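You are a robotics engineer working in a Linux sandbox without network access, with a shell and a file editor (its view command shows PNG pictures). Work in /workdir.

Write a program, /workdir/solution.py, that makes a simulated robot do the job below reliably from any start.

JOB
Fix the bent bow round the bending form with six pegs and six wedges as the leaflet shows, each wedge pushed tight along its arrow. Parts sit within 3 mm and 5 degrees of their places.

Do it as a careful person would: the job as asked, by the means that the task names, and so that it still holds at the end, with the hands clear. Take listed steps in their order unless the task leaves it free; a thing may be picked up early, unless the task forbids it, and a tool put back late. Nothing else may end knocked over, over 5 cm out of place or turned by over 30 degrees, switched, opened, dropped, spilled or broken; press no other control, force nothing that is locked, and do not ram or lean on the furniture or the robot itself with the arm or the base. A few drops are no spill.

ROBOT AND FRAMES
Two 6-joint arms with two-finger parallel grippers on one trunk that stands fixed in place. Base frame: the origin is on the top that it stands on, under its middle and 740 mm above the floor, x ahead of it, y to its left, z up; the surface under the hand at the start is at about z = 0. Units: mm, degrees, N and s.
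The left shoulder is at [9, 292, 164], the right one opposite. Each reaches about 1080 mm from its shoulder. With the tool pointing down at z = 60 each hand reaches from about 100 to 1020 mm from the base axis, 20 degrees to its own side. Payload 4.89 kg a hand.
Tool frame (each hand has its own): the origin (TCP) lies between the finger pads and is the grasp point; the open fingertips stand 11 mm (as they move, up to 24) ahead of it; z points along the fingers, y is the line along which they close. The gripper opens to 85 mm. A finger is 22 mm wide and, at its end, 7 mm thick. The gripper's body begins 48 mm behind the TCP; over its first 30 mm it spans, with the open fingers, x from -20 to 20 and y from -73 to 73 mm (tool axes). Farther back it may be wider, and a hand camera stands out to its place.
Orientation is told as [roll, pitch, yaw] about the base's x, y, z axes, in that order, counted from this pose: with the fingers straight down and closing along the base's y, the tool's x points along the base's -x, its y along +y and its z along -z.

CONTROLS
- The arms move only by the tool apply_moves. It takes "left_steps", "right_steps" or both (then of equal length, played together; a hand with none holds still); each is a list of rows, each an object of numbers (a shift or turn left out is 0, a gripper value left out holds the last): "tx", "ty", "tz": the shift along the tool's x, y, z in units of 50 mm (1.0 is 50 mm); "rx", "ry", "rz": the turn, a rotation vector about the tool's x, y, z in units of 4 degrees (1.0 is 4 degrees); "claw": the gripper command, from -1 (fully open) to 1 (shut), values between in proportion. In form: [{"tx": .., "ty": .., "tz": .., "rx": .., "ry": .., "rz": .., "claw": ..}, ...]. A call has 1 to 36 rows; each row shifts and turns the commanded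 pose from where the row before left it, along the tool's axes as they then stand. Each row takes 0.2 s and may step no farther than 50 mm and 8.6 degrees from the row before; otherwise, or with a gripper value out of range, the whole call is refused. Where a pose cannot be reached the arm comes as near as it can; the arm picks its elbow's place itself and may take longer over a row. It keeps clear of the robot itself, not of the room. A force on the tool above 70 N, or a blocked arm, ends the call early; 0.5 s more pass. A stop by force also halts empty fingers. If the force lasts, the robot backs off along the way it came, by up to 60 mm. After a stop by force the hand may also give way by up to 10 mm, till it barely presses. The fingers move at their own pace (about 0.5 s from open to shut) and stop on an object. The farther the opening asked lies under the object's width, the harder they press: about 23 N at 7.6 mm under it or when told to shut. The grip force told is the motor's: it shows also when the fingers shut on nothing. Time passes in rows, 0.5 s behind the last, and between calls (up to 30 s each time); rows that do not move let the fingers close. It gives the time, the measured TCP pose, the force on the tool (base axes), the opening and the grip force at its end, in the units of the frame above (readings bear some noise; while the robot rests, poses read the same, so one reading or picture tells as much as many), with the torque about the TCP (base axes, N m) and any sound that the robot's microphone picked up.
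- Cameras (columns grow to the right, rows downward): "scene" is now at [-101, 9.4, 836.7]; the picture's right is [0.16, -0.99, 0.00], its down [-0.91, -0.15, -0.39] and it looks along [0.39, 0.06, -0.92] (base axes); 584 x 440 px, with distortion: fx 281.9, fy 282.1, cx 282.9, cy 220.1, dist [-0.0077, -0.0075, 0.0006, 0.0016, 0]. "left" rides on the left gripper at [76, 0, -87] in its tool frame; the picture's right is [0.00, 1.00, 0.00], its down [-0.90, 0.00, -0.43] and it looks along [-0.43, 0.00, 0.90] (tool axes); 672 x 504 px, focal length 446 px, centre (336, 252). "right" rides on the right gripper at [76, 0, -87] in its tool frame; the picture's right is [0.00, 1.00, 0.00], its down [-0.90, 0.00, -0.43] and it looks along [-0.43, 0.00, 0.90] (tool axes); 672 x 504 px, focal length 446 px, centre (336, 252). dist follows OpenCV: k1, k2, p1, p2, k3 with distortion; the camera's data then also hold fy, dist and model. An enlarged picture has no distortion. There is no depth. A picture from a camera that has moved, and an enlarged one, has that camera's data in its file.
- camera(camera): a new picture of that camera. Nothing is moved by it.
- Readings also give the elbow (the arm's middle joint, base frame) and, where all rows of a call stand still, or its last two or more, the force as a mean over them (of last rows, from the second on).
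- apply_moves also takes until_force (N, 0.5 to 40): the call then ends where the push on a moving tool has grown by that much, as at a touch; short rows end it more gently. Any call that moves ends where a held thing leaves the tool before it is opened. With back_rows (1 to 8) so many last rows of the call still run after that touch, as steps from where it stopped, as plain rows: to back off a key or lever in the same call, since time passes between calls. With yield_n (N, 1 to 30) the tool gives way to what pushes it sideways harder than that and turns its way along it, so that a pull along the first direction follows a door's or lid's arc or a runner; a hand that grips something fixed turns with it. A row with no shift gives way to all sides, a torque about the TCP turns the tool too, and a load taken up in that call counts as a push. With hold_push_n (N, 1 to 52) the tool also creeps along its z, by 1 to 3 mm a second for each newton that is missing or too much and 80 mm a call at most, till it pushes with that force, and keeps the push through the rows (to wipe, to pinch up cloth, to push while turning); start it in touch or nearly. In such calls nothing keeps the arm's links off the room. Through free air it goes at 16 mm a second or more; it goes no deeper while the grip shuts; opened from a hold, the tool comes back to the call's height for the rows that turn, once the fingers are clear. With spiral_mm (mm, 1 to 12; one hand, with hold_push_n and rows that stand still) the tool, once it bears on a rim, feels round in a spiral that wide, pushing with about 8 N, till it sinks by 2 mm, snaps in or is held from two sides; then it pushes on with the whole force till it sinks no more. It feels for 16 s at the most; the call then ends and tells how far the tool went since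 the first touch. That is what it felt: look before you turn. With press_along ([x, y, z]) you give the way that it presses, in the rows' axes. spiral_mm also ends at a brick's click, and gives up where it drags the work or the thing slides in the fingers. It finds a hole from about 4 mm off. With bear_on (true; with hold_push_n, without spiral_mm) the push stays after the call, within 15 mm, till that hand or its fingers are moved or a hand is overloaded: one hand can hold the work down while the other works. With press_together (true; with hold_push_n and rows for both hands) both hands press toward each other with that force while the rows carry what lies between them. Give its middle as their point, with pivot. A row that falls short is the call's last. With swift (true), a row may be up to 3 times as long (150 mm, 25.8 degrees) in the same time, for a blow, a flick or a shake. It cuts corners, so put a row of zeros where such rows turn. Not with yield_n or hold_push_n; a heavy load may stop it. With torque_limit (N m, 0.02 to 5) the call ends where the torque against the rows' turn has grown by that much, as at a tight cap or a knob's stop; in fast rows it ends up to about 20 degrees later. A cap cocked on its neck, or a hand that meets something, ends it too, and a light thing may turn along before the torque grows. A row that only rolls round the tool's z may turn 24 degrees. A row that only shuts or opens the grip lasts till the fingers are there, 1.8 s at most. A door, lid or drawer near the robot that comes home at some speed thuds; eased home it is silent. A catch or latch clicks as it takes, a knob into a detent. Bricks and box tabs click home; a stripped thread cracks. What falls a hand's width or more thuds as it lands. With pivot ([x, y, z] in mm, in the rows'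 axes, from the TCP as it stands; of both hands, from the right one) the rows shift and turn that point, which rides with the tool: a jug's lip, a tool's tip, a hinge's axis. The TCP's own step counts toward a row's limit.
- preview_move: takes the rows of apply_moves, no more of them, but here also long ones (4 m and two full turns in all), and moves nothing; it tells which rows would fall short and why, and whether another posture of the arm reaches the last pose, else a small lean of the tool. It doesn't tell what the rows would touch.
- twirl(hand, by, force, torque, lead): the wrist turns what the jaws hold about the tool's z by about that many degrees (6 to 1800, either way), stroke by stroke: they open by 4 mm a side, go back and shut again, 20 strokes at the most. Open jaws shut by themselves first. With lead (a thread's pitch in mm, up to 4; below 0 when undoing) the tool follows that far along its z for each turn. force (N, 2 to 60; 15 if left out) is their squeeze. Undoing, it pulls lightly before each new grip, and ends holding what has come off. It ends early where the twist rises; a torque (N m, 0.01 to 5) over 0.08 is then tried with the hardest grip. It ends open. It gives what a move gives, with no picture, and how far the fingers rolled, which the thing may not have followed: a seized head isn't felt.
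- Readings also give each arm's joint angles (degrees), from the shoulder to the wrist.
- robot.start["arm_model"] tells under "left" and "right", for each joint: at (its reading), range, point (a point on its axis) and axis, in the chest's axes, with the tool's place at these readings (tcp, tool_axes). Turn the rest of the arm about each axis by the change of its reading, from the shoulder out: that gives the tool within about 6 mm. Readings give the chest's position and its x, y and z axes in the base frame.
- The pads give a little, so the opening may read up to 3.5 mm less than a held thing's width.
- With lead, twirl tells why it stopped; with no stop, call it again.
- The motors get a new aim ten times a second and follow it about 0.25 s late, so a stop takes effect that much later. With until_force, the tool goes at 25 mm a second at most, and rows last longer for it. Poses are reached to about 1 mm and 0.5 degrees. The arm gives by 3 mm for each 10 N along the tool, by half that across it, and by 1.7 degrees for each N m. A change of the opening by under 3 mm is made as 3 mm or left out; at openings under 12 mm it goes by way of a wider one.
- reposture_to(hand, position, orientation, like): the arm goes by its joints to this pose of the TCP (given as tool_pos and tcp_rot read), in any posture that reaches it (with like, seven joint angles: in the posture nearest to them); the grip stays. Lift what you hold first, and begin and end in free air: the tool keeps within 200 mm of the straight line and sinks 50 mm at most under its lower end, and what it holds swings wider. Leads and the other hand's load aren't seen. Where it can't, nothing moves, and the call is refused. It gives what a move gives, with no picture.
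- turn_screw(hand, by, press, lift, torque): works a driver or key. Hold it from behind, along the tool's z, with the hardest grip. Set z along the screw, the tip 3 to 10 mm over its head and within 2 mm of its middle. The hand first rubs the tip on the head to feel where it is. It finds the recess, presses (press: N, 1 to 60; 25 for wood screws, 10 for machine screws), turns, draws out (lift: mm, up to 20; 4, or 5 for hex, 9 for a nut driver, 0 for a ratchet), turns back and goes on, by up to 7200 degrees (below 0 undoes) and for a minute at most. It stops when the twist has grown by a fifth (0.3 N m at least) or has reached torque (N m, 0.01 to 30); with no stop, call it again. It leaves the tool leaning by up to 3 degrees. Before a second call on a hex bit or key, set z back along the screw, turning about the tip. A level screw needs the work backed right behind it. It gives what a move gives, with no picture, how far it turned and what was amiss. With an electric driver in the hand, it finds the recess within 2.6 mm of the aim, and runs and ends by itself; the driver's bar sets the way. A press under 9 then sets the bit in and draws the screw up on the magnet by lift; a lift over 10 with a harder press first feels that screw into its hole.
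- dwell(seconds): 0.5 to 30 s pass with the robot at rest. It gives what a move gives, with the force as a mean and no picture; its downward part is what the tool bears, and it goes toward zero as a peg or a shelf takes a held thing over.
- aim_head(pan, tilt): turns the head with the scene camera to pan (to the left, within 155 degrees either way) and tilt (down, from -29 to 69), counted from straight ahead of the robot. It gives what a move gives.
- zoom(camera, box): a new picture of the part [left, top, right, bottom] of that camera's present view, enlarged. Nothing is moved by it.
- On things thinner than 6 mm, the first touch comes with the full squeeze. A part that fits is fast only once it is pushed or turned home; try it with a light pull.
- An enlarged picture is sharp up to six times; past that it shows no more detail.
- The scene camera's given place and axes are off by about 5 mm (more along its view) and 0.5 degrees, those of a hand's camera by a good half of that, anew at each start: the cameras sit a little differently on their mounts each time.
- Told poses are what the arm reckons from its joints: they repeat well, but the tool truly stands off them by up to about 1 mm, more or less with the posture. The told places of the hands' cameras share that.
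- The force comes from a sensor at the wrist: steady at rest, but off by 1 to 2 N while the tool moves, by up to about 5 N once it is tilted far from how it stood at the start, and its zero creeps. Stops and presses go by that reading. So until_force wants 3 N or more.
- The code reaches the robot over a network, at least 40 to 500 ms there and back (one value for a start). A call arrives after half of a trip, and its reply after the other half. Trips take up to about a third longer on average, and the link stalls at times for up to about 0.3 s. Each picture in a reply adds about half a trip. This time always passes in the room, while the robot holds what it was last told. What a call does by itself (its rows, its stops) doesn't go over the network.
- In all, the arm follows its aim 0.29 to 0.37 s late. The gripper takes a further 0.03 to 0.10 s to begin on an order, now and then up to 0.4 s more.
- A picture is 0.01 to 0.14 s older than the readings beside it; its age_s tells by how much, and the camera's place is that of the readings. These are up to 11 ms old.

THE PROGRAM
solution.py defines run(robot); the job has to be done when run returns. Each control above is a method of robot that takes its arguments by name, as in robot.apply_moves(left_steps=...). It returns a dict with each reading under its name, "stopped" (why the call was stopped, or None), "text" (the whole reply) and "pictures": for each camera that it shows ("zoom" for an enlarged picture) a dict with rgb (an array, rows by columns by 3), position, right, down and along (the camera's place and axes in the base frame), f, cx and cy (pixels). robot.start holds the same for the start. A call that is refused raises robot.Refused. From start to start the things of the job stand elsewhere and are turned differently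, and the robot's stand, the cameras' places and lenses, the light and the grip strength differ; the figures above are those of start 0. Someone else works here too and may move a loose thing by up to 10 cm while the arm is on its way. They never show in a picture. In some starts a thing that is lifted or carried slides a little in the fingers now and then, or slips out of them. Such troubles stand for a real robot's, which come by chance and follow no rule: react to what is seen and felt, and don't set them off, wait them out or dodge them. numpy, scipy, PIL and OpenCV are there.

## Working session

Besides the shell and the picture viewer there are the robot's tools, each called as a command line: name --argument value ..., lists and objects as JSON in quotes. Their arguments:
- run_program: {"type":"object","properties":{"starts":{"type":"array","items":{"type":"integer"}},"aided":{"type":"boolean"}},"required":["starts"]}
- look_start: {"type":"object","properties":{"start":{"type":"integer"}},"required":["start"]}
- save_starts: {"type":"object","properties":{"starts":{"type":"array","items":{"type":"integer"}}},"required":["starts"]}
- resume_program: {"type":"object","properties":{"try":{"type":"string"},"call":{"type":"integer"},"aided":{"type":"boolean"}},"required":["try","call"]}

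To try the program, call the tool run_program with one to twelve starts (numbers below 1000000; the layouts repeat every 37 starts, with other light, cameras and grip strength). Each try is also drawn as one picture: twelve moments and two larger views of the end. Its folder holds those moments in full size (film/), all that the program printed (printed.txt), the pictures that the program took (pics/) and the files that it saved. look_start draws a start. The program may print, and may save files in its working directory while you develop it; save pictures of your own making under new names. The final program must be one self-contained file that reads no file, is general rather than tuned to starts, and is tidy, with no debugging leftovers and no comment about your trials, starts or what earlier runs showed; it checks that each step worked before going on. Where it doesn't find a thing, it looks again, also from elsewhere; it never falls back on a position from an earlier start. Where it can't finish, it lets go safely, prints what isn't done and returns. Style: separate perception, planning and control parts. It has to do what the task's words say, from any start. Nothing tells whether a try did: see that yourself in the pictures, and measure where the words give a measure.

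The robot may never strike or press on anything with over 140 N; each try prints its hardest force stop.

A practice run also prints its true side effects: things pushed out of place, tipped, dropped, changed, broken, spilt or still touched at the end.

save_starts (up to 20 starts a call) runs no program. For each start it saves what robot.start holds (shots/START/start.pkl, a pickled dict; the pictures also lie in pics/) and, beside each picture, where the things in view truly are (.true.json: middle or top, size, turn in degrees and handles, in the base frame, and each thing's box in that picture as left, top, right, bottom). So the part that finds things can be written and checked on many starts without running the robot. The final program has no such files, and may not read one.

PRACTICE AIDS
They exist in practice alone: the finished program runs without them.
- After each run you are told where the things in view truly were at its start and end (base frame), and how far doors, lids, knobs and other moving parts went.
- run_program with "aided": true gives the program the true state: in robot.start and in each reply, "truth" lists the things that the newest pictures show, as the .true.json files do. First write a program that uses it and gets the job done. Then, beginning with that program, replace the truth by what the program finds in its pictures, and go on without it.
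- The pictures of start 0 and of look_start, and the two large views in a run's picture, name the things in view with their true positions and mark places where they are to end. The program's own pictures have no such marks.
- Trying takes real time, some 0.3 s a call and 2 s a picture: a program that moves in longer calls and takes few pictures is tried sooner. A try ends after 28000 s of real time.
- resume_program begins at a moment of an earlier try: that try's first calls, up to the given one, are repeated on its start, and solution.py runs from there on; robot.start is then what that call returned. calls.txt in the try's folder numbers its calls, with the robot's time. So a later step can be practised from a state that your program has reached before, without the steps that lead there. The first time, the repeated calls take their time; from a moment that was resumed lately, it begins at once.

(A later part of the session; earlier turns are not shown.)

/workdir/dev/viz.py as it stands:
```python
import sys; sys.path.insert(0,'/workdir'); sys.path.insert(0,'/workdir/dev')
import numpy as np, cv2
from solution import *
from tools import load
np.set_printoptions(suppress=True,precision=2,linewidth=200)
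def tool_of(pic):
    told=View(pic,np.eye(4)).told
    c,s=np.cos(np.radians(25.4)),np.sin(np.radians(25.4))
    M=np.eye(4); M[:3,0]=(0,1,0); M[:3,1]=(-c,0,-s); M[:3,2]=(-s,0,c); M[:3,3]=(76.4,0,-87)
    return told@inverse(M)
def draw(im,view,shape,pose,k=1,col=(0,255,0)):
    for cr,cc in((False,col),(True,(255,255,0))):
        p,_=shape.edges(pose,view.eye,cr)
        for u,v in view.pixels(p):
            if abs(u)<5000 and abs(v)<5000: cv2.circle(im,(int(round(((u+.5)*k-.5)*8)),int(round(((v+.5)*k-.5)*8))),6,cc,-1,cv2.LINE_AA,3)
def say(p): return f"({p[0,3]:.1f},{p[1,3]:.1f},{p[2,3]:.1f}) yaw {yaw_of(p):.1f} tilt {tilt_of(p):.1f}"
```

```bash
cd /workdir && grep -n -E "#####|MOVE|DROP|TRUTH" runs/047_start16/log.txt | cut -c1-260 | sed -n 18,80p
```

```text
308:##### done: set the right crown peg | call 214
310:  MOVE PEG_UPRIGHT (425.0,-213.9,6.0) yaw 79.6 tilt 0.0 take (425.0,-213.9,80.0) yaw -100.4 tilt 0.0 target (294.2,-38.4,39.0) yaw 90.4 tilt 0.0 parked False w 16
322:DROP peg (293.5,-38.5,67.9) yaw 90.3 tilt 0.1
323:##### set the right leg peg: the peg was let fall | call 226
351:  TRUTH []
373:  TRUTH []
375:  MOVE PEG_UPRIGHT (294.2,-38.4,5.0) yaw 0.4 tilt 0.0 take (294.2,-38.4,79.0) yaw -89.6 tilt 0.0 target (294.2,-38.4,39.0) yaw -29.6 tilt 0.0 parked False w 16
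393:##### done: set the right leg peg | call 262
395:  MOVE PEG_UPRIGHT (432.5,-165.3,6.0) yaw 79.7 tilt 0.0 take (432.5,-165.3,80.0) yaw -100.3 tilt 0.0 target (394.9,-30.6,39.0) yaw 90.4 tilt 0.0 parked False w 16
412:##### done: set the right shoulder peg | call 279
414:  MOVE WEDGE_UPRIGHT (152.3,-164.4,-0.0) yaw -179.9 tilt 0.0 take (177.2,-163.7,33.0) yaw -6.5 tilt 15.0 target (482.0,119.9,41.0) yaw 136.5 tilt 0.0 parked False w 18
424:DROP wedge (482.9,119.2,103.2) yaw 136.4 tilt 0.1
425:##### drive the left crown wedge: the wedge was let fall | call 289
434:  TRUTH [([214.0, -113.0, 11.0], -10.0, 0), ([286.0, -171.0, 11.0], -3.0, 0), ([495.0, -246.0, 11.0], -111.0, 0), ([516.0, -366.0, 11.0], -139.0, 0)]
444:  TRUTH [([214.0, -113.0, 11.0], -10.0, 0), ([286.0, -171.0, 11.0], -3.0, 0), ([495.0, -246.0, 11.0], -111.0, 0), ([516.0, -366.0, 11.0], -139.0, 0)]
446:  MOVE WEDGE_UPRIGHT (479.8,79.4,30.0) yaw -123.2 tilt 0.0 take (496.8,105.8,66.3) yaw 63.5 tilt 20.0 target (351.5,95.0,65.0) yaw -119.6 tilt 0.0 parked True w 18
453:##### drive the left crown wedge: the wedge slipped from the hand | call 313 real 555
464:  TRUTH [([214.0, -113.0, 11.0], -10.0, 0), ([286.0, -171.0, 11.0], -3.0, 0), ([495.0, -246.0, 11.0], -111.0, 0), ([516.0, -366.0, 11.0], -139.0, 0)]
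474:  TRUTH [([214.0, -113.0, 11.0], -10.0, 0), ([286.0, -171.0, 11.0], -3.0, 0), ([495.0, -246.0, 11.0], -111.0, 0), ([516.0, -366.0, 11.0], -139.0, 0)]
476:  MOVE WEDGE_UPRIGHT (287.6,-171.8,-0.0) yaw -3.8 tilt 0.0 take (262.8,-170.8,33.0) yaw 169.5 tilt 15.0 target (482.0,119.9,41.0) yaw 136.5 tilt 0.0 parked False w 18
483:##### drive the left crown wedge: the wedge slipped from the hand | call 338 real 608
497:  TRUTH [([214.0, -113.0, 11.0], -10.0, 0), ([300.0, -172.0, 11.0], 0.0, 0), ([495.0, -246.0, 11.0], -111.0, 0), ([516.0, -366.0, 11.0], -139.0, 0)]
507:  TRUTH [([214.0, -113.0, 11.0], -10.0, 0), ([300.0, -172.0, 11.0], 0.0, 0), ([495.0, -246.0, 11.0], -111.0, 0), ([516.0, -366.0, 11.0], -139.0, 0)]
509:  MOVE WEDGE_UPRIGHT (299.7,-172.2,0.0) yaw 0.4 tilt 0.0 take (274.9,-172.9,33.0) yaw 173.7 tilt 15.0 target (482.0,119.9,41.0) yaw 136.5 tilt 0.0 parked False w 18
535:##### drive the left crown wedge: the wedge is not at its peg | call 378 real 679
546:  TRUTH [([214.0, -113.0, 11.0], -10.0, 0), ([463.0, 140.0, 53.0], 111.0, 27), ([495.0, -246.0, 11.0], -111.0, 0), ([516.0, -366.0, 11.0], -139.0, 0), ([474.0, 88.0, 42.0], -94.0, 13)]
557:  TRUTH [([214.0, -113.0, 11.0], -10.0, 0), ([463.0, 140.0, 53.0], 111.0, 27), ([495.0, -246.0, 11.0], -111.0, 0), ([516.0, -366.0, 11.0], -139.0, 0), ([474.0, 88.0, 42.0], -94.0, 13)]
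559:  MOVE WEDGE_UPRIGHT (213.9,-113.2,0.0) yaw -9.6 tilt 0.0 take (189.3,-109.6,33.0) yaw 163.8 tilt 15.0 target (482.0,119.9,41.0) yaw 136.5 tilt 0.0 parked False w 18
578:##### drive the left crown wedge: the wedge is not at its peg | call 413 real 762
589:  TRUTH [([437.0, 130.0, 189.0], -11.0, 106), ([462.0, 143.0, 53.0], 114.0, 25), ([495.0, -246.0, 11.0], -111.0, 0), ([516.0, -366.0, 11.0], -139.0, 0)]
600:  TRUTH [([302.0, 95.0, 189.0], -3.0, 106), ([462.0, 143.0, 53.0], 114.0, 25), ([495.0, -246.0, 11.0], -111.0, 0), ([516.0, -366.0, 11.0], -139.0, 0)]
602:  MOVE WEDGE_UPRIGHT (496.0,-245.9,0.0) yaw -110.7 tilt 0.0 take (504.3,-222.4,33.0) yaw 62.6 tilt 15.0 target (482.0,119.9,41.0) yaw 136.5 tilt 0.0 parked False w 18
621:##### drive the left crown wedge: the wedge is not at its peg | call 448 real 855
632:  TRUTH [([136.0, 65.0, 5.0], 15.0, 90), ([461.0, 143.0, 53.0], 116.0, 25), ([438.0, 125.0, 188.0], -9.0, 105), ([516.0, -366.0, 11.0], -139.0, 0)]
634:##### drive the left crown wedge: the right hand stopped in row 10 (right hand): the held thing left the tool; the commanded pose is now the measured one | call 460 real 884
636:  MOVE WEDGE_UPRIGHT (517.1,-365.8,-0.0) yaw -139.1 tilt 0.0 take (535.5,-349.1,33.0) yaw 34.2 tilt 15.0 target (482.0,119.9,41.0) yaw 136.5 tilt 0.0 parked False w 18
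655:##### drive the left crown wedge: the wedge is not at its peg | call 476 real 903
656:##### FAILED drive the left crown wedge | call 476 real 903
665:  MOVE WEDGE_UPRIGHT (131.0,-277.5,-0.0) yaw 124.5 tilt 0.0 take (120.9,-267.2,35.5) yaw 131.2 tilt 40.0 target (351.5,95.0,65.0) yaw 120.4 tilt 0.0 parked True w 13
674:DROP wedge (117.4,-260.8,66.0) yaw 124.5 tilt 0.2
675:##### drive the left leg wedge: the wedge was let fall | call 492
687:  TRUTH [([136.0, 65.0, 5.0], 15.0, 90), ([137.0, -268.0, 11.0], 122.0, 0), ([461.0, 144.0, 53.0], 117.0, 24), ([287.0, 23.0, 59.0], -166.0, 90), ([-107.0, -450.0, -729.0], 60.0, 0)]
699:  TRUTH [([136.0, 65.0, 5.0], 15.0, 90), ([461.0, 144.0, 53.0], 117.0, 24), ([287.0, 23.0, 59.0], -166.0, 90), ([-107.0, -450.0, -729.0], 60.0, 0)]
701:  MOVE WEDGE_ON_SIDE (287.7,22.5,54.0) yaw -166.3 tilt 0.0 take (283.5,21.4,81.5) yaw 13.7 tilt 40.0 target (351.5,95.0,84.0) yaw 90.4 tilt 90.0 parked True w 22
719:  MOVE WEDGE_ON_END (351.5,95.0,54.0) yaw -89.6 tilt 0.0 take (351.7,78.7,90.7) yaw -89.6 tilt 45.0 target (351.5,95.0,65.0) yaw 90.4 tilt 0.0 parked True w 15
734:  MOVE WEDGE_UPRIGHT (351.5,95.0,54.0) yaw 90.4 tilt 0.0 take (351.9,66.0,85.0) yaw -96.2 tilt 0.0 target (317.7,226.6,41.0) yaw -151.9 tilt 0.0 parked False w 18
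777:##### done: drive the left leg wedge | call 573
779:  MOVE WEDGE_UPRIGHT (137.3,-268.4,0.0) yaw 122.2 tilt 0.0 take (152.8,-292.9,31.0) yaw -64.5 tilt 0.0 target (416.3,210.9,41.0) yaw -173.5 tilt 0.0 parked False w 18
821:##### done: drive the left shoulder wedge | call 603
823:  MOVE WEDGE_ON_SIDE (135.2,64.5,-0.0) yaw 15.4 tilt 0.0 take (139.4,65.6,27.5) yaw 15.4 tilt 40.0 target (351.5,95.0,84.0) yaw 90.4 tilt 90.0 parked True w 22
833:DROP wedge (280.4,90.3,125.9) yaw 12.9 tilt 86.0
834:##### check the left wedges: the wedge was let fall | call 613
847:  TRUTH [([202.0, 26.0, 11.0], -95.0, 0), ([462.0, 142.0, 53.0], 116.0, 25), ([-107.0, -450.0, -729.0], 60.0, 0)]
860:  TRUTH [([202.0, 26.0, 11.0], -95.0, 0), ([462.0, 142.0, 53.0], 116.0, 25), ([-107.0, -450.0, -729.0], 60.0, 0)]
865:##### check the left wedges: the wedge is not at its peg | call 634 real 1142
879:  TRUTH [([202.0, 26.0, 11.0], -95.0, 0), ([462.0, 142.0, 53.0], 116.0, 25), ([-107.0, -450.0, -729.0], 60.0, 0)]
892:  TRUTH [([202.0, 26.0, 11.0], -95.0, 0), ([462.0, 142.0, 53.0], 116.0, 25), ([-107.0, -450.0, -729.0], 60.0, 0)]
897:##### check the left wedges: the wedge is not at its peg | call 656 real 1185
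910:  TRUTH [([202.0, 26.0, 11.0], -95.0, 0), ([462.0, 142.0, 53.0], 116.0, 25), ([-107.0, -450.0, -729.0], 60.0, 0)]
923:  TRUTH [([202.0, 26.0, 11.0], -95.0, 0), ([462.0, 142.0, 53.0], 116.0, 25), ([-107.0, -450.0, -729.0], 60.0, 0)]
936:##### check the left wedges: the wedge is not at its peg | call 685 real 1230
950:  TRUTH [([202.0, 26.0, 11.0], -95.0, 0), ([462.0, 142.0, 54.0], 115.0, 21), ([-107.0, -450.0, -729.0], 60.0, 0)]
963:  TRUTH [([202.0, 26.0, 11.0], -95.0, 0), ([462.0, 142.0, 54.0], 115.0, 21), ([-107.0, -450.0, -729.0], 60.0, 0)]
```

```bash
cd /workdir && grep -n -E "#####|MOVE|DROP|TRUTH" runs/047_start7/log.txt | cut -c1-260 | head -50; cat dev/t_stuck.py | head -40
```

```text
144:##### done: find the parts | call 64
154:  TRUTH [([314.0, 415.0, 10.0], -120.0, 0)]
156:  MOVE BOW_FLAT (305.0,419.6,0.0) yaw -30.3 tilt 0.0 take (397.6,365.6,27.0) yaw -120.3 tilt 0.0 target (377.4,45.5,40.0) yaw 0.3 tilt 0.0 parked False w 14
179:##### done: lay the bow | call 95
183:  MOVE PEG_UPRIGHT (375.2,-215.2,6.0) yaw 107.8 tilt 0.0 take (375.2,-215.2,80.0) yaw 77.8 tilt 0.0 target (474.9,94.5,39.0) yaw 120.3 tilt 0.0 parked False w 16
192:DROP peg (438.8,-18.6,117.2) yaw 115.6 tilt 0.1
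193:##### set the left crown peg: the peg was let fall | call 108
217:  TRUTH [([361.0, -156.0, 8.0], 127.0, 90)]
239:  TRUTH [([361.0, -156.0, 8.0], 127.0, 90)]
241:  MOVE PEG_UPRIGHT (476.4,-4.6,5.0) yaw 0.3 tilt 0.0 take (476.4,-4.6,79.0) yaw -29.7 tilt 0.0 target (474.9,94.5,39.0) yaw 0.3 tilt 0.0 parked False w 16
270:  TRUTH [([361.0, -156.0, 8.0], 127.0, 90)]
272:  MOVE PEG_UPRIGHT (469.9,94.7,5.0) yaw 0.3 tilt 0.0 take (469.9,94.7,79.0) yaw -179.7 tilt 0.0 target (474.9,94.5,39.0) yaw 30.3 tilt 0.0 parked False w 16
296:  TRUTH [([361.0, -156.0, 8.0], 127.0, 90)]
298:  MOVE PEG_UPRIGHT (421.8,-201.6,6.0) yaw 107.3 tilt 0.0 take (421.8,-201.6,80.0) yaw -72.7 tilt 0.0 target (474.9,94.5,39.0) yaw 120.3 tilt 0.0 parked False w 16
314:##### done: set the left crown peg | call 170
316:  MOVE PEG_UPRIGHT (388.9,-264.2,6.0) yaw 107.3 tilt 0.0 take (388.9,-264.2,80.0) yaw -12.7 tilt 0.0 target (292.4,178.0,39.0) yaw 120.3 tilt 0.0 parked False w 16
333:##### done: set the left leg peg | call 187
335:  MOVE PEG_UPRIGHT (403.8,-312.0,6.0) yaw 107.3 tilt 0.0 take (403.8,-312.0,80.0) yaw -12.7 tilt 0.0 target (393.2,171.6,39.0) yaw 120.3 tilt 0.0 parked False w 16
351:##### done: set the left shoulder peg | call 203
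353:  MOVE PEG_UPRIGHT (436.7,-249.3,6.0) yaw 107.3 tilt 0.0 take (436.7,-249.3,80.0) yaw -72.7 tilt 0.0 target (475.4,-2.5,39.0) yaw 120.3 tilt 0.0 parked False w 16
365:DROP peg (476.4,-4.4,67.8) yaw 120.2 tilt 0.3
366:##### set the right crown peg: the peg was let fall | call 215
389:  TRUTH [([361.0, -156.0, 8.0], 127.0, 90), ([483.0, 12.0, 38.0], -29.0, 90)]
411:  TRUTH [([361.0, -156.0, 8.0], 127.0, 90), ([483.0, 12.0, 38.0], -29.0, 90)]
413:  MOVE PEG_LYING (483.6,11.6,30.0) yaw 61.3 tilt 0.0 take (490.6,7.8,51.0) yaw 151.3 tilt 0.0 target (490.0,356.0,8.0) yaw 30.0 tilt 90.0 parked True w 68
428:  MOVE PEG_UPRIGHT (451.5,-297.1,6.0) yaw 107.3 tilt 0.0 take (451.5,-297.1,80.0) yaw -72.7 tilt 0.0 target (475.4,-2.5,39.0) yaw 120.3 tilt 0.0 parked False w 16
444:##### done: set the right crown peg | call 263
446:  MOVE PEG_LYING (186.4,-172.2,26.6) yaw 86.9 tilt 18.4 take (186.6,-168.0,56.1) yaw 86.8 tilt 26.6 target (52.4,-165.9,34.0) yaw 180.0 tilt 0.0 parked True w 16
473:  TRUTH [([361.0, -156.0, 8.0], 127.0, 90), ([489.0, 357.0, 8.0], -60.0, 90)]
478:  MOVE PEG_LYING (490.0,356.0,0.0) yaw 30.0 tilt 0.0 take (478.5,349.4,26.7) yaw 30.0 tilt 45.0 target (490.0,356.0,34.0) yaw -150.0 tilt 0.0 parked True w 16
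493:  MOVE PEG_UPRIGHT (490.0,356.0,-0.0) yaw -174.0 tilt 0.0 take (490.0,356.0,74.0) yaw 6.0 tilt 0.0 target (293.6,-87.8,39.0) yaw -179.7 tilt 0.0 parked False w 16
498:  MOVE PEG_UPRIGHT (489.4,356.8,-0.0) yaw 8.8 tilt 0.0 take (489.4,356.8,74.0) yaw -141.2 tilt 0.0 target (293.6,-87.8,39.0) yaw 0.3 tilt 0.0 parked False w 16
507:DROP peg (488.9,357.2,108.2) yaw 8.8 tilt 0.1
508:##### set the right leg peg: the peg was let fall | call 303
525:  TRUTH [([361.0, -156.0, 8.0], 127.0, 90), ([489.0, 357.0, 34.0], -37.0, 180)]
547:  TRUTH [([361.0, -156.0, 8.0], 127.0, 90), ([489.0, 357.0, 34.0], -37.0, 180)]
549:  MOVE PEG_UPRIGHT (488.7,357.8,0.0) yaw 4.4 tilt 0.0 take (488.7,357.8,74.0) yaw -145.6 tilt 0.0 target (293.6,-87.8,39.0) yaw 0.3 tilt 0.0 parked False w 16
566:##### done: set the right leg peg | call 337
571:  MOVE PEG_LYING (361.5,-156.1,0.0) yaw 35.9 tilt 0.0 take (361.5,-156.1,21.0) yaw -67.6 tilt 0.0 target (613.3,-363.4,8.0) yaw 30.0 tilt 90.0 parked True w 68
605:  TRUTH [([361.0, -156.0, 8.0], 127.0, 90), ([294.0, -88.0, 39.0], -42.0, 180)]
607:  MOVE PEG_LYING (361.5,-156.9,0.0) yaw 36.6 tilt 0.0 take (361.5,-156.9,21.0) yaw 113.1 tilt 0.0 target (613.3,-363.4,8.0) yaw 150.0 tilt 90.0 parked True w 68
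641:  TRUTH [([361.0, -156.0, 8.0], 127.0, 90), ([294.0, -88.0, 39.0], -42.0, 180)]
746:  TRUTH [([361.0, -156.0, 8.0], 127.0, 90), ([294.0, -88.0, 39.0], -42.0, 180)]
751:  MOVE PEG_LYING (361.6,-156.8,0.0) yaw 36.6 tilt 0.0 take (361.6,-156.8,21.0) yaw -66.9 tilt 0.0 target (52.4,-165.9,8.0) yaw 120.0 tilt 90.0 parked True w 68
785:  TRUTH [([361.0, -156.0, 8.0], 127.0, 90), ([294.0, -88.0, 39.0], -42.0, 180)]
787:  MOVE PEG_LYING (360.8,-156.0,0.0) yaw 36.2 tilt 0.0 take (360.8,-156.0,21.0) yaw 112.7 tilt 0.0 target (52.4,-165.9,8.0) yaw 120.0 tilt 90.0 parked True w 68
791:##### set the right shoulder peg: no peg can be reached | call 414 real 834
897:  TRUTH [([361.0, -156.0, 8.0], 127.0, 90), ([294.0, -88.0, 39.0], -42.0, 180)]
902:  MOVE PEG_LYING (360.7,-155.9,0.0) yaw 36.2 tilt 0.0 take (360.7,-155.9,21.0) yaw -67.3 tilt 0.0 target (613.3,-363.4,8.0) yaw 30.0 tilt 90.0 parked True w 68
936:  TRUTH [([361.0, -156.0, 8.0], 127.0, 90), ([294.0, -88.0, 39.0], -42.0, 180)]
from fdata import *
from fdata import _U
class U(_U):
    def persistent_load(s,k): return None if k=='link' else super().persistent_load(k)
def state(run,call):
    name,st=U(open(f'runs/{run}/state_{call}.pkl','rb')).load(); b=st['bench']
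    bench=Bench(*b[:2]); bench.loose=[Part(*p) for p in b[2]]; bench.fitted={k:Part(*p) for k,p in b[3].items()}
    s0=pickle.load(open(f"shots/{int(run.split('start')[1])%37}/start.pkl",'rb'))
    return bench,[Arm(s0['arm_model'][k],np.array(s0['chest position'])) for k in('left','right')]
def tool(p,r): return shift(*p)@turn(*Rotation.from_euler('xyz',r,degrees=True).as_rotvec(degrees=True))@FINGERS_DOWN
if __name__=='__main__':
    bench,A=state('043_start476',364); arm=A[1]
    for t in (tool([20.6,-244.6,92.9],[0.3,50,168]),tool([20.7,-243.9,115.3],[0.3,49.9,167.9])):
        obst=bench.room()+bench.things()+robot_beside(A[0]); body=hand_points(36)
        r,tw,j=arm.posture(t); print(r,tw,arm.coordinates(t),clearance(arm,t[None],body,obst),[np.round(clearance(arm,t[None],body,[o])[0]) for o in TRUNK])
        for stops in itertools.islice(detours(arm,t,rest_pose(arm)),0,14):
            tr=track_through(stops,16,6); g=clearance(arm,tr,body,obst); i=g.argmin()
            print(len(stops),len(tr),i,round(g[i],1),np.abs(np.diff(arm.posture(tr)[1])).max().round(),place_of(tr[i]).round(),g[:6].round(1))
```

```bash
cd /workdir && sed -n 446,476p runs/047_start16/log.txt | cut -c1-250; echo ......; sed -n 571,582p runs/047_start7/log.txt | cut -c1-250; sed -n 607,616p runs/047_start7/log.txt | cut -c1-250
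```

```text
  MOVE WEDGE_UPRIGHT (479.8,79.4,30.0) yaw -123.2 tilt 0.0 take (496.8,105.8,66.3) yaw 63.5 tilt 20.0 target (351.5,95.0,65.0) yaw -119.6 tilt 0.0 parked True w 18
 310 camera confirm<fetch<place_wedge {'camera': 'right'}
   refit wedge (479.9,78.7,30.0) yaw -123.5 tilt 0.0 0.92 [([479.0, 79.0, 41.0], -123.0, 0)]
   identify wedge [480.  79.  30.] ('WEDGE_UPRIGHT', '(479.9,78.7,30.0) yaw -123.6 tilt 0.0') 0.92
 311 t731.5 r _play1<_trace<follow rows 18 [497.1, 105.7, 67.2] [-0.1, 19.9, 63.4] F [1.3, -0.9, 0.4] T [0.12, 0.15, -0.11] w 32.0 
 312 t733.2 r _play1<set_opening<pick rows 2 [497.2, 105.7, 67.3] [0.4, 20.1, 63.6] F [1.2, -0.7, 1.0] T [0.12, 0.14, -0.09] w 18.4 
 313 t735.2 r _play1<_trace<follow rows 9 [501.1, 112.8, 120.0] [0.3, 20.1, 63.6] F [1.3, -0.9, -0.4] T [0.1, 0.17, -0.14] w 0.0 STOP stopped in row 6 (right hand): the held thing left the tool; the commanded pose is now the measured one
##### drive the left crown wedge: the wedge slipped from the hand | call 313 real 555
 314 t736.8 r _play1<_trace<follow rows 2 [500.9, 112.7, 122.1] [0.4, 20.1, 63.6] F [1.4, -0.6, -0.1] T [0.07, 0.17, -0.14] w 0.0 
 316 t740.1 r _play1<_trace<follow rows 6 [453.3, 49.6, 234.8] [0.1, -0.1, 50.2] F [0.8, -0.1, -0.1] T [0.0, 0.14, -0.02] w 0.0 
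 317 camera look_over<look_for<g {'camera': 'right'}
 319 t744.3 r _play1<_trace<follow rows 9 [499.4, 41.7, 235.2] [0.0, 0.4, 110.0] F [0.5, -0.2, 0.3] T [0.04, 0.08, 0.0] w 0.0 
 320 camera look_over<look_for<g {'camera': 'right'}
 322 t750.2 r _play1<_trace<follow rows 17 [438.5, 94.0, 235.1] [0.3, -0.1, -10.3] F [0.7, -0.5, 0.4] T [0.06, 0.07, -0.02] w 0.0 
 323 camera look_over<look_for<g {'camera': 'right'}
   identify wedge [490.  96.  30.] ('WEDGE_UPRIGHT', '(479.3,81.7,30.0) yaw -123.3 tilt 0.0') 0.69
   identify wedge [303. -37.  30.] None 0.0
  find wedge [('WEDGE_UPRIGHT', '(479.3,81.7,30.0) yaw -123.3 tilt 0.0', [([479.0, 82.0, 41.0], -123.0, 0)])]
  TRUTH [([214.0, -113.0, 11.0], -10.0, 0), ([286.0, -171.0, 11.0], -3.0, 0), ([495.0, -246.0, 11.0], -111.0, 0), ([516.0, -366.0, 11.0], -139.0, 0)]
 325 t763.5 r _play1<_trace<follow rows 10 [328.4, 54.4, 235.4] [0.1, -0.2, 60.8] F [0.7, -0.4, 0.3] T [0.06, 0.09, 0.0] w 0.0 
 326 camera look_over<look_for<g {'camera': 'right'}
 328 t767.8 r _play1<_trace<follow rows 9 [375.9, 53.6, 234.5] [0.4, 0.2, 120.3] F [0.4, -0.4, 0.5] T [0.03, 0.06, -0.01] w 0.0 
 329 camera look_over<look_for<g {'camera': 'right'}
 331 t773.8 r _play1<_trace<follow rows 17 [304.5, 95.4, 234.2] [-0.2, 0.1, 0.6] F [0.9, -0.5, 0.2] T [0.07, 0.11, -0.01] w 0.0 
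 332 camera look_over<look_for<g {'camera': 'right'}
   identify wedge [493. 104.  30.] ('WEDGE_UPRIGHT', '(479.4,82.6,30.0) yaw -123.1 tilt 0.0') 0.84
   identify wedge [ 219. -114.    0.] ('WEDGE_UPRIGHT', '(214.1,-113.1,0.0) yaw -9.9 tilt 0.0') 0.87
  find wedge [('WEDGE_UPRIGHT', '(214.1,-113.1,0.0) yaw -9.9 tilt 0.0', [([214.0, -113.0, 11.0], -10.0, 0)]), ('WEDGE_UPRIGHT', '(479.4,82.6,30.0) yaw -123.1 tilt 0.0', [([479.0, 82.0, 41.0], -123.0, 0)])]
  TRUTH [([214.0, -113.0, 11.0], -10.0, 0), ([286.0, -171.0, 11.0], -3.0, 0), ([495.0, -246.0, 11.0], -111.0, 0), ([516.0, -366.0, 11.0], -139.0, 0)]
 334 t784.2 r _play1<_trace<follow rows 24 [276.9, -172.9, 115.2] [-0.3, -14.9, 169.6] F [0.3, -0.3, 0.9] T [0.02, 0.02, -0.01] w 32.0 
  MOVE WEDGE_UPRIGHT (287.6,-171.8,-0.0) yaw -3.8 tilt 0.0 take (262.8,-170.8,33.0) yaw 169.5 tilt 15.0 target (482.0,119.9,41.0) yaw 136.5 tilt 0.0 parked False w 18
......
  MOVE PEG_LYING (361.5,-156.1,0.0) yaw 35.9 tilt 0.0 take (361.5,-156.1,21.0) yaw -67.6 tilt 0.0 target (613.3,-363.4,8.0) yaw 30.0 tilt 90.0 parked True w 68
 344 camera confirm<fetch<set_peg {'camera': 'right'}
   refit peg (361.4,-157.3,0.0) yaw 36.4 tilt 0.0 0.76 [([361.0, -156.0, 8.0], 127.0, 90)]
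   identify peg [ 361. -156.    0.] ('PEG_LYING', '(361.3,-157.4,0.0) yaw 36.4 tilt 0.0') 0.77
 345 t773.1 r _play1<_trace<follow rows 19 [362.0, -158.5, 39.5] [-0.1, -0.4, -67.2] F [0.7, -3.0, -1.3] T [-0.16, -0.01, -0.17] w 79.9 STOP stopped in row 16 (right hand): the force on the tool changed by as much as was asked; the commanded pose now
 346 t774.4 r _play1<set_opening<pick rows 2 [361.9, -158.4, 39.6] [-0.1, -0.5, -67.2] F [0.9, -3.0, -1.1] T [-0.16, 0.0, -0.15] w 79.9 
 347 t777.1 r _play1<_trace<follow rows 9 [361.2, -157.9, 125.4] [0.0, -0.3, -66.9] F [0.3, -0.2, -0.6] T [0.0, 0.03, 0.02] w 80.5 
 349 t781.6 r _play1<_trace<follow rows 15 [326.1, -188.3, 234.1] [0.4, 0.1, 40.9] F [0.4, -0.1, -1.2] T [0.02, 0.07, 0.02] w 0.0 
 350 camera look_over<look_for<g {'camera': 'right'}
 352 t784.8 r _play1<_trace<follow rows 9 [370.8, -203.5, 235.4] [0.0, 0.0, 101.0] F [-0.3, -0.3, 0.7] T [0.03, -0.05, 0.02] w 0.0 
 353 camera look_over<look_for<g {'camera': 'right'}
 355 t789.5 r _play1<_trace<follow rows 16 [316.8, -142.6, 235.0] [-0.1, -0.3, -18.9] F [0.5, -0.3, -1.0] T [0.03, 0.04, 0.03] w 0.0 
  MOVE PEG_LYING (361.5,-156.9,0.0) yaw 36.6 tilt 0.0 take (361.5,-156.9,21.0) yaw 113.1 tilt 0.0 target (613.3,-363.4,8.0) yaw 150.0 tilt 90.0 parked True w 68
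 359 camera confirm<fetch<set_peg {'camera': 'right'}
   refit peg (361.3,-156.7,0.0) yaw 36.5 tilt 0.0 0.86 [([361.0, -156.0, 8.0], 127.0, 90)]
   identify peg [ 362. -157.    0.] ('PEG_LYING', '(361.3,-156.7,0.0) yaw 36.5 tilt 0.0') 0.86
 360 t815.8 r _play1<_trace<follow rows 18 [362.4, -155.8, 42.3] [-0.5, 0.0, 113.2] F [0.4, -0.7, 1.2] T [0.04, -0.03, -0.02] w 80.5 STOP stopped in row 15 (right hand): the force on the tool changed by as much as was asked; the commanded pose now li
 361 t817.0 r _play1<set_opening<pick rows 2 [361.6, -156.7, 41.7] [-0.4, 0.0, 113.2] F [0.5, -1.2, 1.4] T [0.13, -0.01, -0.02] w 79.9 
 362 t819.6 r _play1<_trace<follow rows 9 [360.7, -156.4, 126.5] [-0.2, 0.0, 113.2] F [0.1, -0.2, -0.3] T [0.02, 0.0, -0.04] w 79.9 
 364 t823.4 r _play1<_trace<follow rows 11 [326.2, -187.1, 235.6] [0.1, -0.1, 41.0] F [0.0, 0.4, -0.5] T [-0.05, 0.0, 0.0] w 0.0 
 365 camera look_over<look_for<g {'camera': 'right'}
 367 t826.7 r _play1<_trace<follow rows 9 [370.3, -202.5, 235.0] [0.3, 0.2, 101.1] F [0.0, 0.3, -0.2] T [-0.07, 0.0, 0.01] w 0.0 
```

```bash
cd /workdir && sed -n 860,897p runs/047_start16/log.txt | cut -c1-230; ls runs/047_start16/v6[3-5]*; cat src/26_close.py
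```

```text
  TRUTH [([202.0, 26.0, 11.0], -95.0, 0), ([462.0, 142.0, 53.0], 116.0, 25), ([-107.0, -450.0, -729.0], 60.0, 0)]
 633 t1502.0 l _play1<_trace<follow rows 7 [488.8, 98.2, 106.5] [0.0, 0.2, -63.3] F [0.2, -0.4, 0.5] T [0.09, 0.02, -0.01] w 0.0 
 634 camera measure_wedge<sight_wedge<drive_wedge {'camera': 'left'}
  arrow [-1.26 -1.25]
  wedge [28.9   0.89 -1.3 ] 0.58 [([462.0, 142.0, 53.0], 116.0, 25)]
##### check the left wedges: the wedge is not at its peg | call 634 real 1142
 635 t1504.4 l _play1<_trace<follow rows 2 [488.9, 98.3, 123.9] [-0.1, 0.1, -63.3] F [-0.1, -0.7, -0.2] T [0.13, -0.03, -0.03] w 0.0 
 637 t1507.4 l _play1<_trace<follow rows 5 [424.1, 165.6, 234.8] [0.3, 0.1, -35.1] F [0.7, -0.4, -0.2] T [0.08, 0.1, -0.02] w 0.0 
 638 camera look_over<look_for<g {'camera': 'left'}
 640 t1511.7 l _play1<_trace<follow rows 9 [420.6, 118.6, 234.8] [0.0, -0.1, 25.3] F [0.5, -0.1, -0.5] T [0.04, 0.06, -0.02] w 0.0 
 641 camera look_over<look_for<g {'camera': 'left'}
 643 t1517.4 l _play1<_trace<follow rows 17 [467.3, 185.7, 234.8] [-0.4, -0.4, -94.9] F [0.2, -0.4, 0.2] T [0.08, 0.02, -0.03] w 0.0 
 644 camera look_over<look_for<g {'camera': 'left'}
   identify wedge [194.   6.   0.] ('WEDGE_UPRIGHT', '(201.3,22.7,-0.0) yaw -95.6 tilt 0.0') 0.84
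   identify wedge [481. 108.  30.] ('WEDGE_UPRIGHT', '(475.1,86.6,30.0) yaw -101.8 tilt 0.0') 0.61
   identify wedge [301. 227.  30.] ('WEDGE_ON_END', '(311.7,216.2,30.0) yaw -3.0 tilt 0.0') 0.43
   identify wedge [369. 211.  30.] ('WEDGE_ON_TIP', '(385.9,210.6,30.0) yaw 166.4 tilt 0.0') 0.25
   identify wedge [421. 208.  30.] ('WEDGE_ON_END', '(410.7,205.6,30.0) yaw 100.6 tilt 0.0') 0.29
  find wedge [('WEDGE_UPRIGHT', '(201.3,22.7,-0.0) yaw -95.6 tilt 0.0', [([202.0, 26.0, 11.0], -95.0, 0)]), ('WEDGE_UPRIGHT', '(463.5,137.6,43.3) yaw 116.6 tilt 25.0', [([462.0, 142.0, 53.0], 116.0, 25)])]
  TRUTH [([202.0, 26.0, 11.0], -95.0, 0), ([462.0, 142.0, 53.0], 116.0, 25), ([-107.0, -450.0, -729.0], 60.0, 0)]
 646 t1533.2 l _play1<_trace<follow rows 7 [320.4, 130.5, 234.5] [0.3, 0.2, -48.2] F [0.9, -0.5, -0.2] T [0.1, 0.13, -0.02] w 0.0 
 647 camera look_over<look_for<g {'camera': 'left'}
 649 t1537.4 l _play1<_trace<follow rows 9 [305.1, 84.8, 235.2] [0.1, -0.3, 12.0] F [0.3, -0.3, -0.3] T [0.06, 0.04, -0.03] w 0.0 
 650 camera look_over<look_for<g {'camera': 'left'}
 652 t1543.3 l _play1<_trace<follow rows 17 [366.5, 139.8, 235.1] [0.2, -0.4, -108.3] F [0.0, -0.8, -0.1] T [0.12, 0.0, -0.02] w 0.0 
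 653 camera look_over<look_for<g {'camera': 'left'}
   identify wedge [202.  42.   0.] ('WEDGE_UPRIGHT', '(200.9,24.1,0.0) yaw -95.9 tilt 0.0') 0.76
   identify wedge [485. 104.  30.] ('WEDGE_UPRIGHT', '(474.8,87.3,30.0) yaw -101.8 tilt 0.0') 0.44
   identify wedge [369. 215.  30.] ('WEDGE_ON_END', '(392.5,206.0,30.0) yaw -8.5 tilt 0.0') 0.42
   identify wedge [278.  30.  54.] None 0.0
   identify wedge [321. 227.  30.] ('WEDGE_ON_END', '(309.5,216.7,30.0) yaw 18.6 tilt 0.0') 0.42
  find wedge [('WEDGE_UPRIGHT', '(465.1,140.1,44.2) yaw 116.1 tilt 26.4', [([462.0, 142.0, 53.0], 116.0, 25)]), ('WEDGE_UPRIGHT', '(200.9,24.1,0.0) yaw -95.9 tilt 0.0', [([202.0, 26.0, 11.0], -95.0, 0)])]
  TRUTH [([202.0, 26.0, 11.0], -95.0, 0), ([462.0, 142.0, 53.0], 116.0, 25), ([-107.0, -450.0, -729.0], 60.0, 0)]
 655 t1557.3 l _play1<_trace<follow rows 7 [489.1, 97.5, 106.1] [-0.1, 0.2, -63.4] F [0.1, -0.2, 0.5] T [0.06, 0.0, -0.02] w 0.0 
 656 camera measure_wedge<sight_wedge<drive_wedge {'camera': 'left'}
  arrow [-0.95 -1.27]
  wedge [29.64  0.79 -1.32] 0.6 [([462.0, 142.0, 53.0], 116.0, 25)]
##### check the left wedges: the wedge is not at its peg | call 656 real 1185
runs/047_start16/v631_wedge0.jpg
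runs/047_start16/v631_wedge1.jpg
runs/047_start16/v631_wedge2.jpg
runs/047_start16/v634_wedge.jpg
runs/047_start16/v644_wedge0.jpg
runs/047_start16/v644_wedge1.jpg
runs/047_start16/v644_wedge2.jpg
runs/047_start16/v653_wedge0.jpg
runs/047_start16/v653_wedge1.jpg
runs/047_start16/v653_wedge2.jpg
runs/047_start16/v656_wedge.jpg
# ---- parts in the hand and on the board

def refit_load(view, tool, shape, held, others):
    """How a part lies in the hand, which it may have slid or swivelled in."""
    pad, in_pad = tool @ PAD, inverse(PAD) @ held
    step = np.degrees(4.0 / np.linalg.norm(carry(in_pad, shape.sparse), axis=1).max())
    spin = 0.0 if shape is PEG else 2.5
    fit = fit_shape([view], shape, tool @ held, (0.4, 0.4, 0.3, 0.2, 0.2, spin), 2.0, pad, others)
    for most in (12, 30):
        swivels = step * np.arange(-(most // step), most // step + 1)
        slid = max((fit_shape([view], shape, pad @ shift(z=out) @ turn(y=swivel) @ in_pad,
                              (2.5, 0.7, 2.5, 1.0, step, spin), 3.0, pad, others)
                    for swivel in swivels for out in (0, 4)), key=lambda each: each.support)
        if slid.support > fit.support + 0.1:
            fit = slid
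        if fit.support > 0.6:
            break
    return inverse(tool) @ fit.pose, fit.support


def read_bow(view, board, others):
    """The pose of the bow near its seat, in the board's frame, and how sure that is."""
    board = board_in_view(view, board)
    fit = max((fit_shape([view], BOW, board @ shift(x=ahead) @ BOW_SEAT, (3, 3, 0, 0, 0, 2),
                         others=others) for ahead in range(0, 40, 5)),
              key=lambda each: each.support)
    return inverse(board) @ fit.pose, fit.support


def board_at_arrow(view, board, station, others):
    """The board's pose, shifted to where a view has a station's arrow."""
    arrow = fit_shape([view], ARROW_HEAD, board @ station.arrow, (1.5, 1.5, 0, 0, 0, 0), 2.5,
                      others=others)
    if arrow.weakest > 0.5 and arrow.seen > 0.8:
        return arrow.pose @ inverse(station.arrow)
    return board


def rear_contrast(view, pose):
    """How sharply a wedge's colour stops at its thick end, were it at this pose."""
    edge = lattice([-WEDGE_LENGTH / 2], np.arange(-6, 7, 2), [WEDGE.height / 2])
    steps = lattice((0.3, 0.8, 2.0, 5.0), [0], [0])[:, None]
    image = view.likeness(WEDGE)
    return (view.sample(image, carry(pose, edge + steps))
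            - view.sample(image, carry(pose, edge - steps))).mean()


def read_wedge(view, board, station, expected, others):
    """A wedge's state at its station, and how sure that is."""
    fits = [fit_shape([view], WEDGE, board @ station.wedge_at(advance, expected.gap, swing),
                      (3, 3, 0, 0, 0, 3), 2.0, others=others)
            for advance in expected.advance + np.array([0, 4, -4, -8])
            for swing in expected.swing + np.array([0, 4])]
    rough = max(fits, key=lambda fit: fit.support + 0.3 * fit.weakest).pose
    slid = max((rough @ shift(x=slide) for slide in np.arange(-10, 10, 0.25)),
               key=lambda pose: rear_contrast(view, pose))
    fit = fit_shape([view], WEDGE, slid, (0.5, 2, 0, 0, 0, 2), 1.5, slid, others)
    return station.state_of(inverse(board) @ fit.pose), fit.support
```

View /workdir/runs/047_start16/v644_wedge0.jpg

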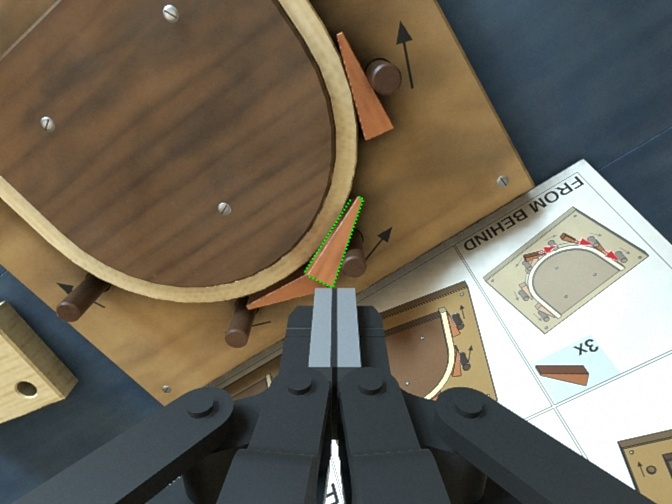

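```bash
cd /workdir && cat dev/t_drop.py; cat dev/x_res.py; cat dev/fdata.py
```

```text
from t_plan import *
from t_case import settle
import multiprocessing,viz
def pn(p): return [k for k,v in vars(viz).items() if v is p][0]
def fixed(A): return TRUNK+[Rod(a.base*(1,1,0),a.base,62) for a in A]
def build(seed):
    rng=np.random.default_rng(seed); bench,A,v=make(int(rng.integers(37))); k=0
    if seed%3==0:
        old=bench.all_of(BOW)[0]; goals=bow_goals(bench.board); bench.forget(old)
        while True:
            s=rng.choice([0,rng.random()]); a=old.spot; b=bench.board@shift(x=30)
            p=place_of(a)*(1-s)+place_of(b)*s+np.r_[rng.normal(0,35,2),0]; yaw=yaw_of(a)*(1-s)+rng.normal(0,15)
            part=Part(BOW_FLAT,settle(bench,level(p[0],p[1],0,yaw)))
            if overlap(part,fixed(A)+bench.room()[1:])<0.5 and bench.on_table(p,15): break
    else:
        bench.forget(*bench.all_of(BOW),*bench.all_of(PEG)); bench.fitted['bow']=resting(BOW_FLAT,bench.board@BOW_SEAT)
        k=int(rng.integers(6)); W=bench.all_of(WEDGE); old=W[rng.integers(len(W))]; bench.forget(*W)
        for st in STATIONS: bench.fitted[st,PEG]=resting(PEG_UPRIGHT,bench.board@st.peg)
        for st in STATIONS[:k]: bench.fitted[st,WEDGE]=resting(WEDGE_UPRIGHT,bench.board@st.wedge_at(*st.drawn))
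        posture=[WEDGE_UPRIGHT,WEDGE_ON_SIDE,WEDGE_ON_END,WEDGE_ON_TIP][rng.choice(4,p=[.3,.5,.08,.12])]
        while True:
            s=rng.choice([0,0,rng.random()]); p=place_of(old.spot)*(1-s)+carry(bench.board,STATIONS[k].hole)*s+np.r_[rng.normal(0,35,2),0]
            g=bench.grounded(p); part=Part(posture,level(*g,rng.uniform(0,360)))
            if bench.on_table(p,15) and overlap(part,bench.things()+bench.room()[1:]+fixed(A))<0.3 and (bench.grounded(carry(part.spot,[(15,0,0),(-15,0,0)]))[:,2]==g[2]).all(): break
        goals=wedge_goals(bench.board,STATIONS[k])
    bench.note(part)
    return bench,A,part,goals,k
def one(seed):
    t=time.time(); bench,A,part,goals,k=build(seed); o,m=step(bench,A,part.shape,goals)
    return f"{seed} {pn(part.posture)} k{k} {part.spot[:3,3].round()} rel {carry(inverse(bench.board),part.centre)[:2].round()} yaw {yaw_of(part.spot):.0f} tilt {tilt_of(part.spot):.0f} {o.split('[')[0]} {time.time()-t:.0f}s", m is None,time.time()-t
if __name__=='__main__':
    cv2.setNumThreads(1); seeds=range(int(sys.argv[1])) if len(sys.argv)==2 else list(map(int,sys.argv[1:])); bad=0
    with multiprocessing.Pool(2) as P:
        for l,f,t in P.imap(one,seeds):
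            bad+=f
            if f or t>40 or len(sys.argv)>2: print(l,flush=True)
    print('bad',bad,'of',len(seeds))

def main(robot):
    run,call,first,count,forget=RESUME
    job,name=load_state(robot,f'/workdir/runs/{run}/state_{call}.pkl',int(run.split('start')[1]))
    for shape in forget: job.bench.forget(*job.bench.all_of(shape))
    steps=job.steps()
    while steps[0][0]!=first: steps.pop(0)
    steps=steps[:count]
    while steps and job.attempt(*steps[0]): steps.pop(0)
    job.withdraw()
from viz import *
import viz,pickle,glob
_G=vars(viz)
class _U(pickle.Unpickler):
    def persistent_load(s,k): return STATIONS[k-1000] if isinstance(k,int) else _G[k]
_st=pickle.load(open('shots/0/start.pkl','rb'))
ARMS={k:Arm(_st['arm_model'][k],np.array(_st['chest position'])) for k in('left','right')}
FILES=sorted(glob.glob('runs/02[45]_*/fall_*.pkl'))
def case(f):
    shape,t,data,b=_U(open(f,'rb')).load()
    bench=Bench(*b[:2]); bench.loose=[Part(*p) for p in b[2]]; bench.fitted={k:Part(*p) for k,p in b[3].items()}
    views=[];truths={}
    for pic,mount,colour,pose,opening,ppose,name,tr in data:
        robot=gripper_solids(pose,opening)+ARMS[name].links(pose)+TRUNK+ARMS['left' if name=='right' else 'right'].as_obstacles(ppose)
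        views.append(View(pic,mount,robot).balance(colour))
        for q in tr: truths[tuple(np.round(np.array(q['centre'])/4))]=q
    return shape,t,views,bench,list(truths.values())
def rgb(v): return np.clip(v.tone**2-4,0,255).astype(np.uint8)[...,::-1].copy()
def crop(v,im,c,r,n=220):
    u=v.pixels(np.array(c,float)); k=r/v.pixel_size(np.array(c,float))
    M=np.array([[n/2/k,0,n/2-u[0]*n/2/k],[0,n/2/k,n/2-u[1]*n/2/k]])
    return cv2.warpAffine(im,M,(n,n))
```

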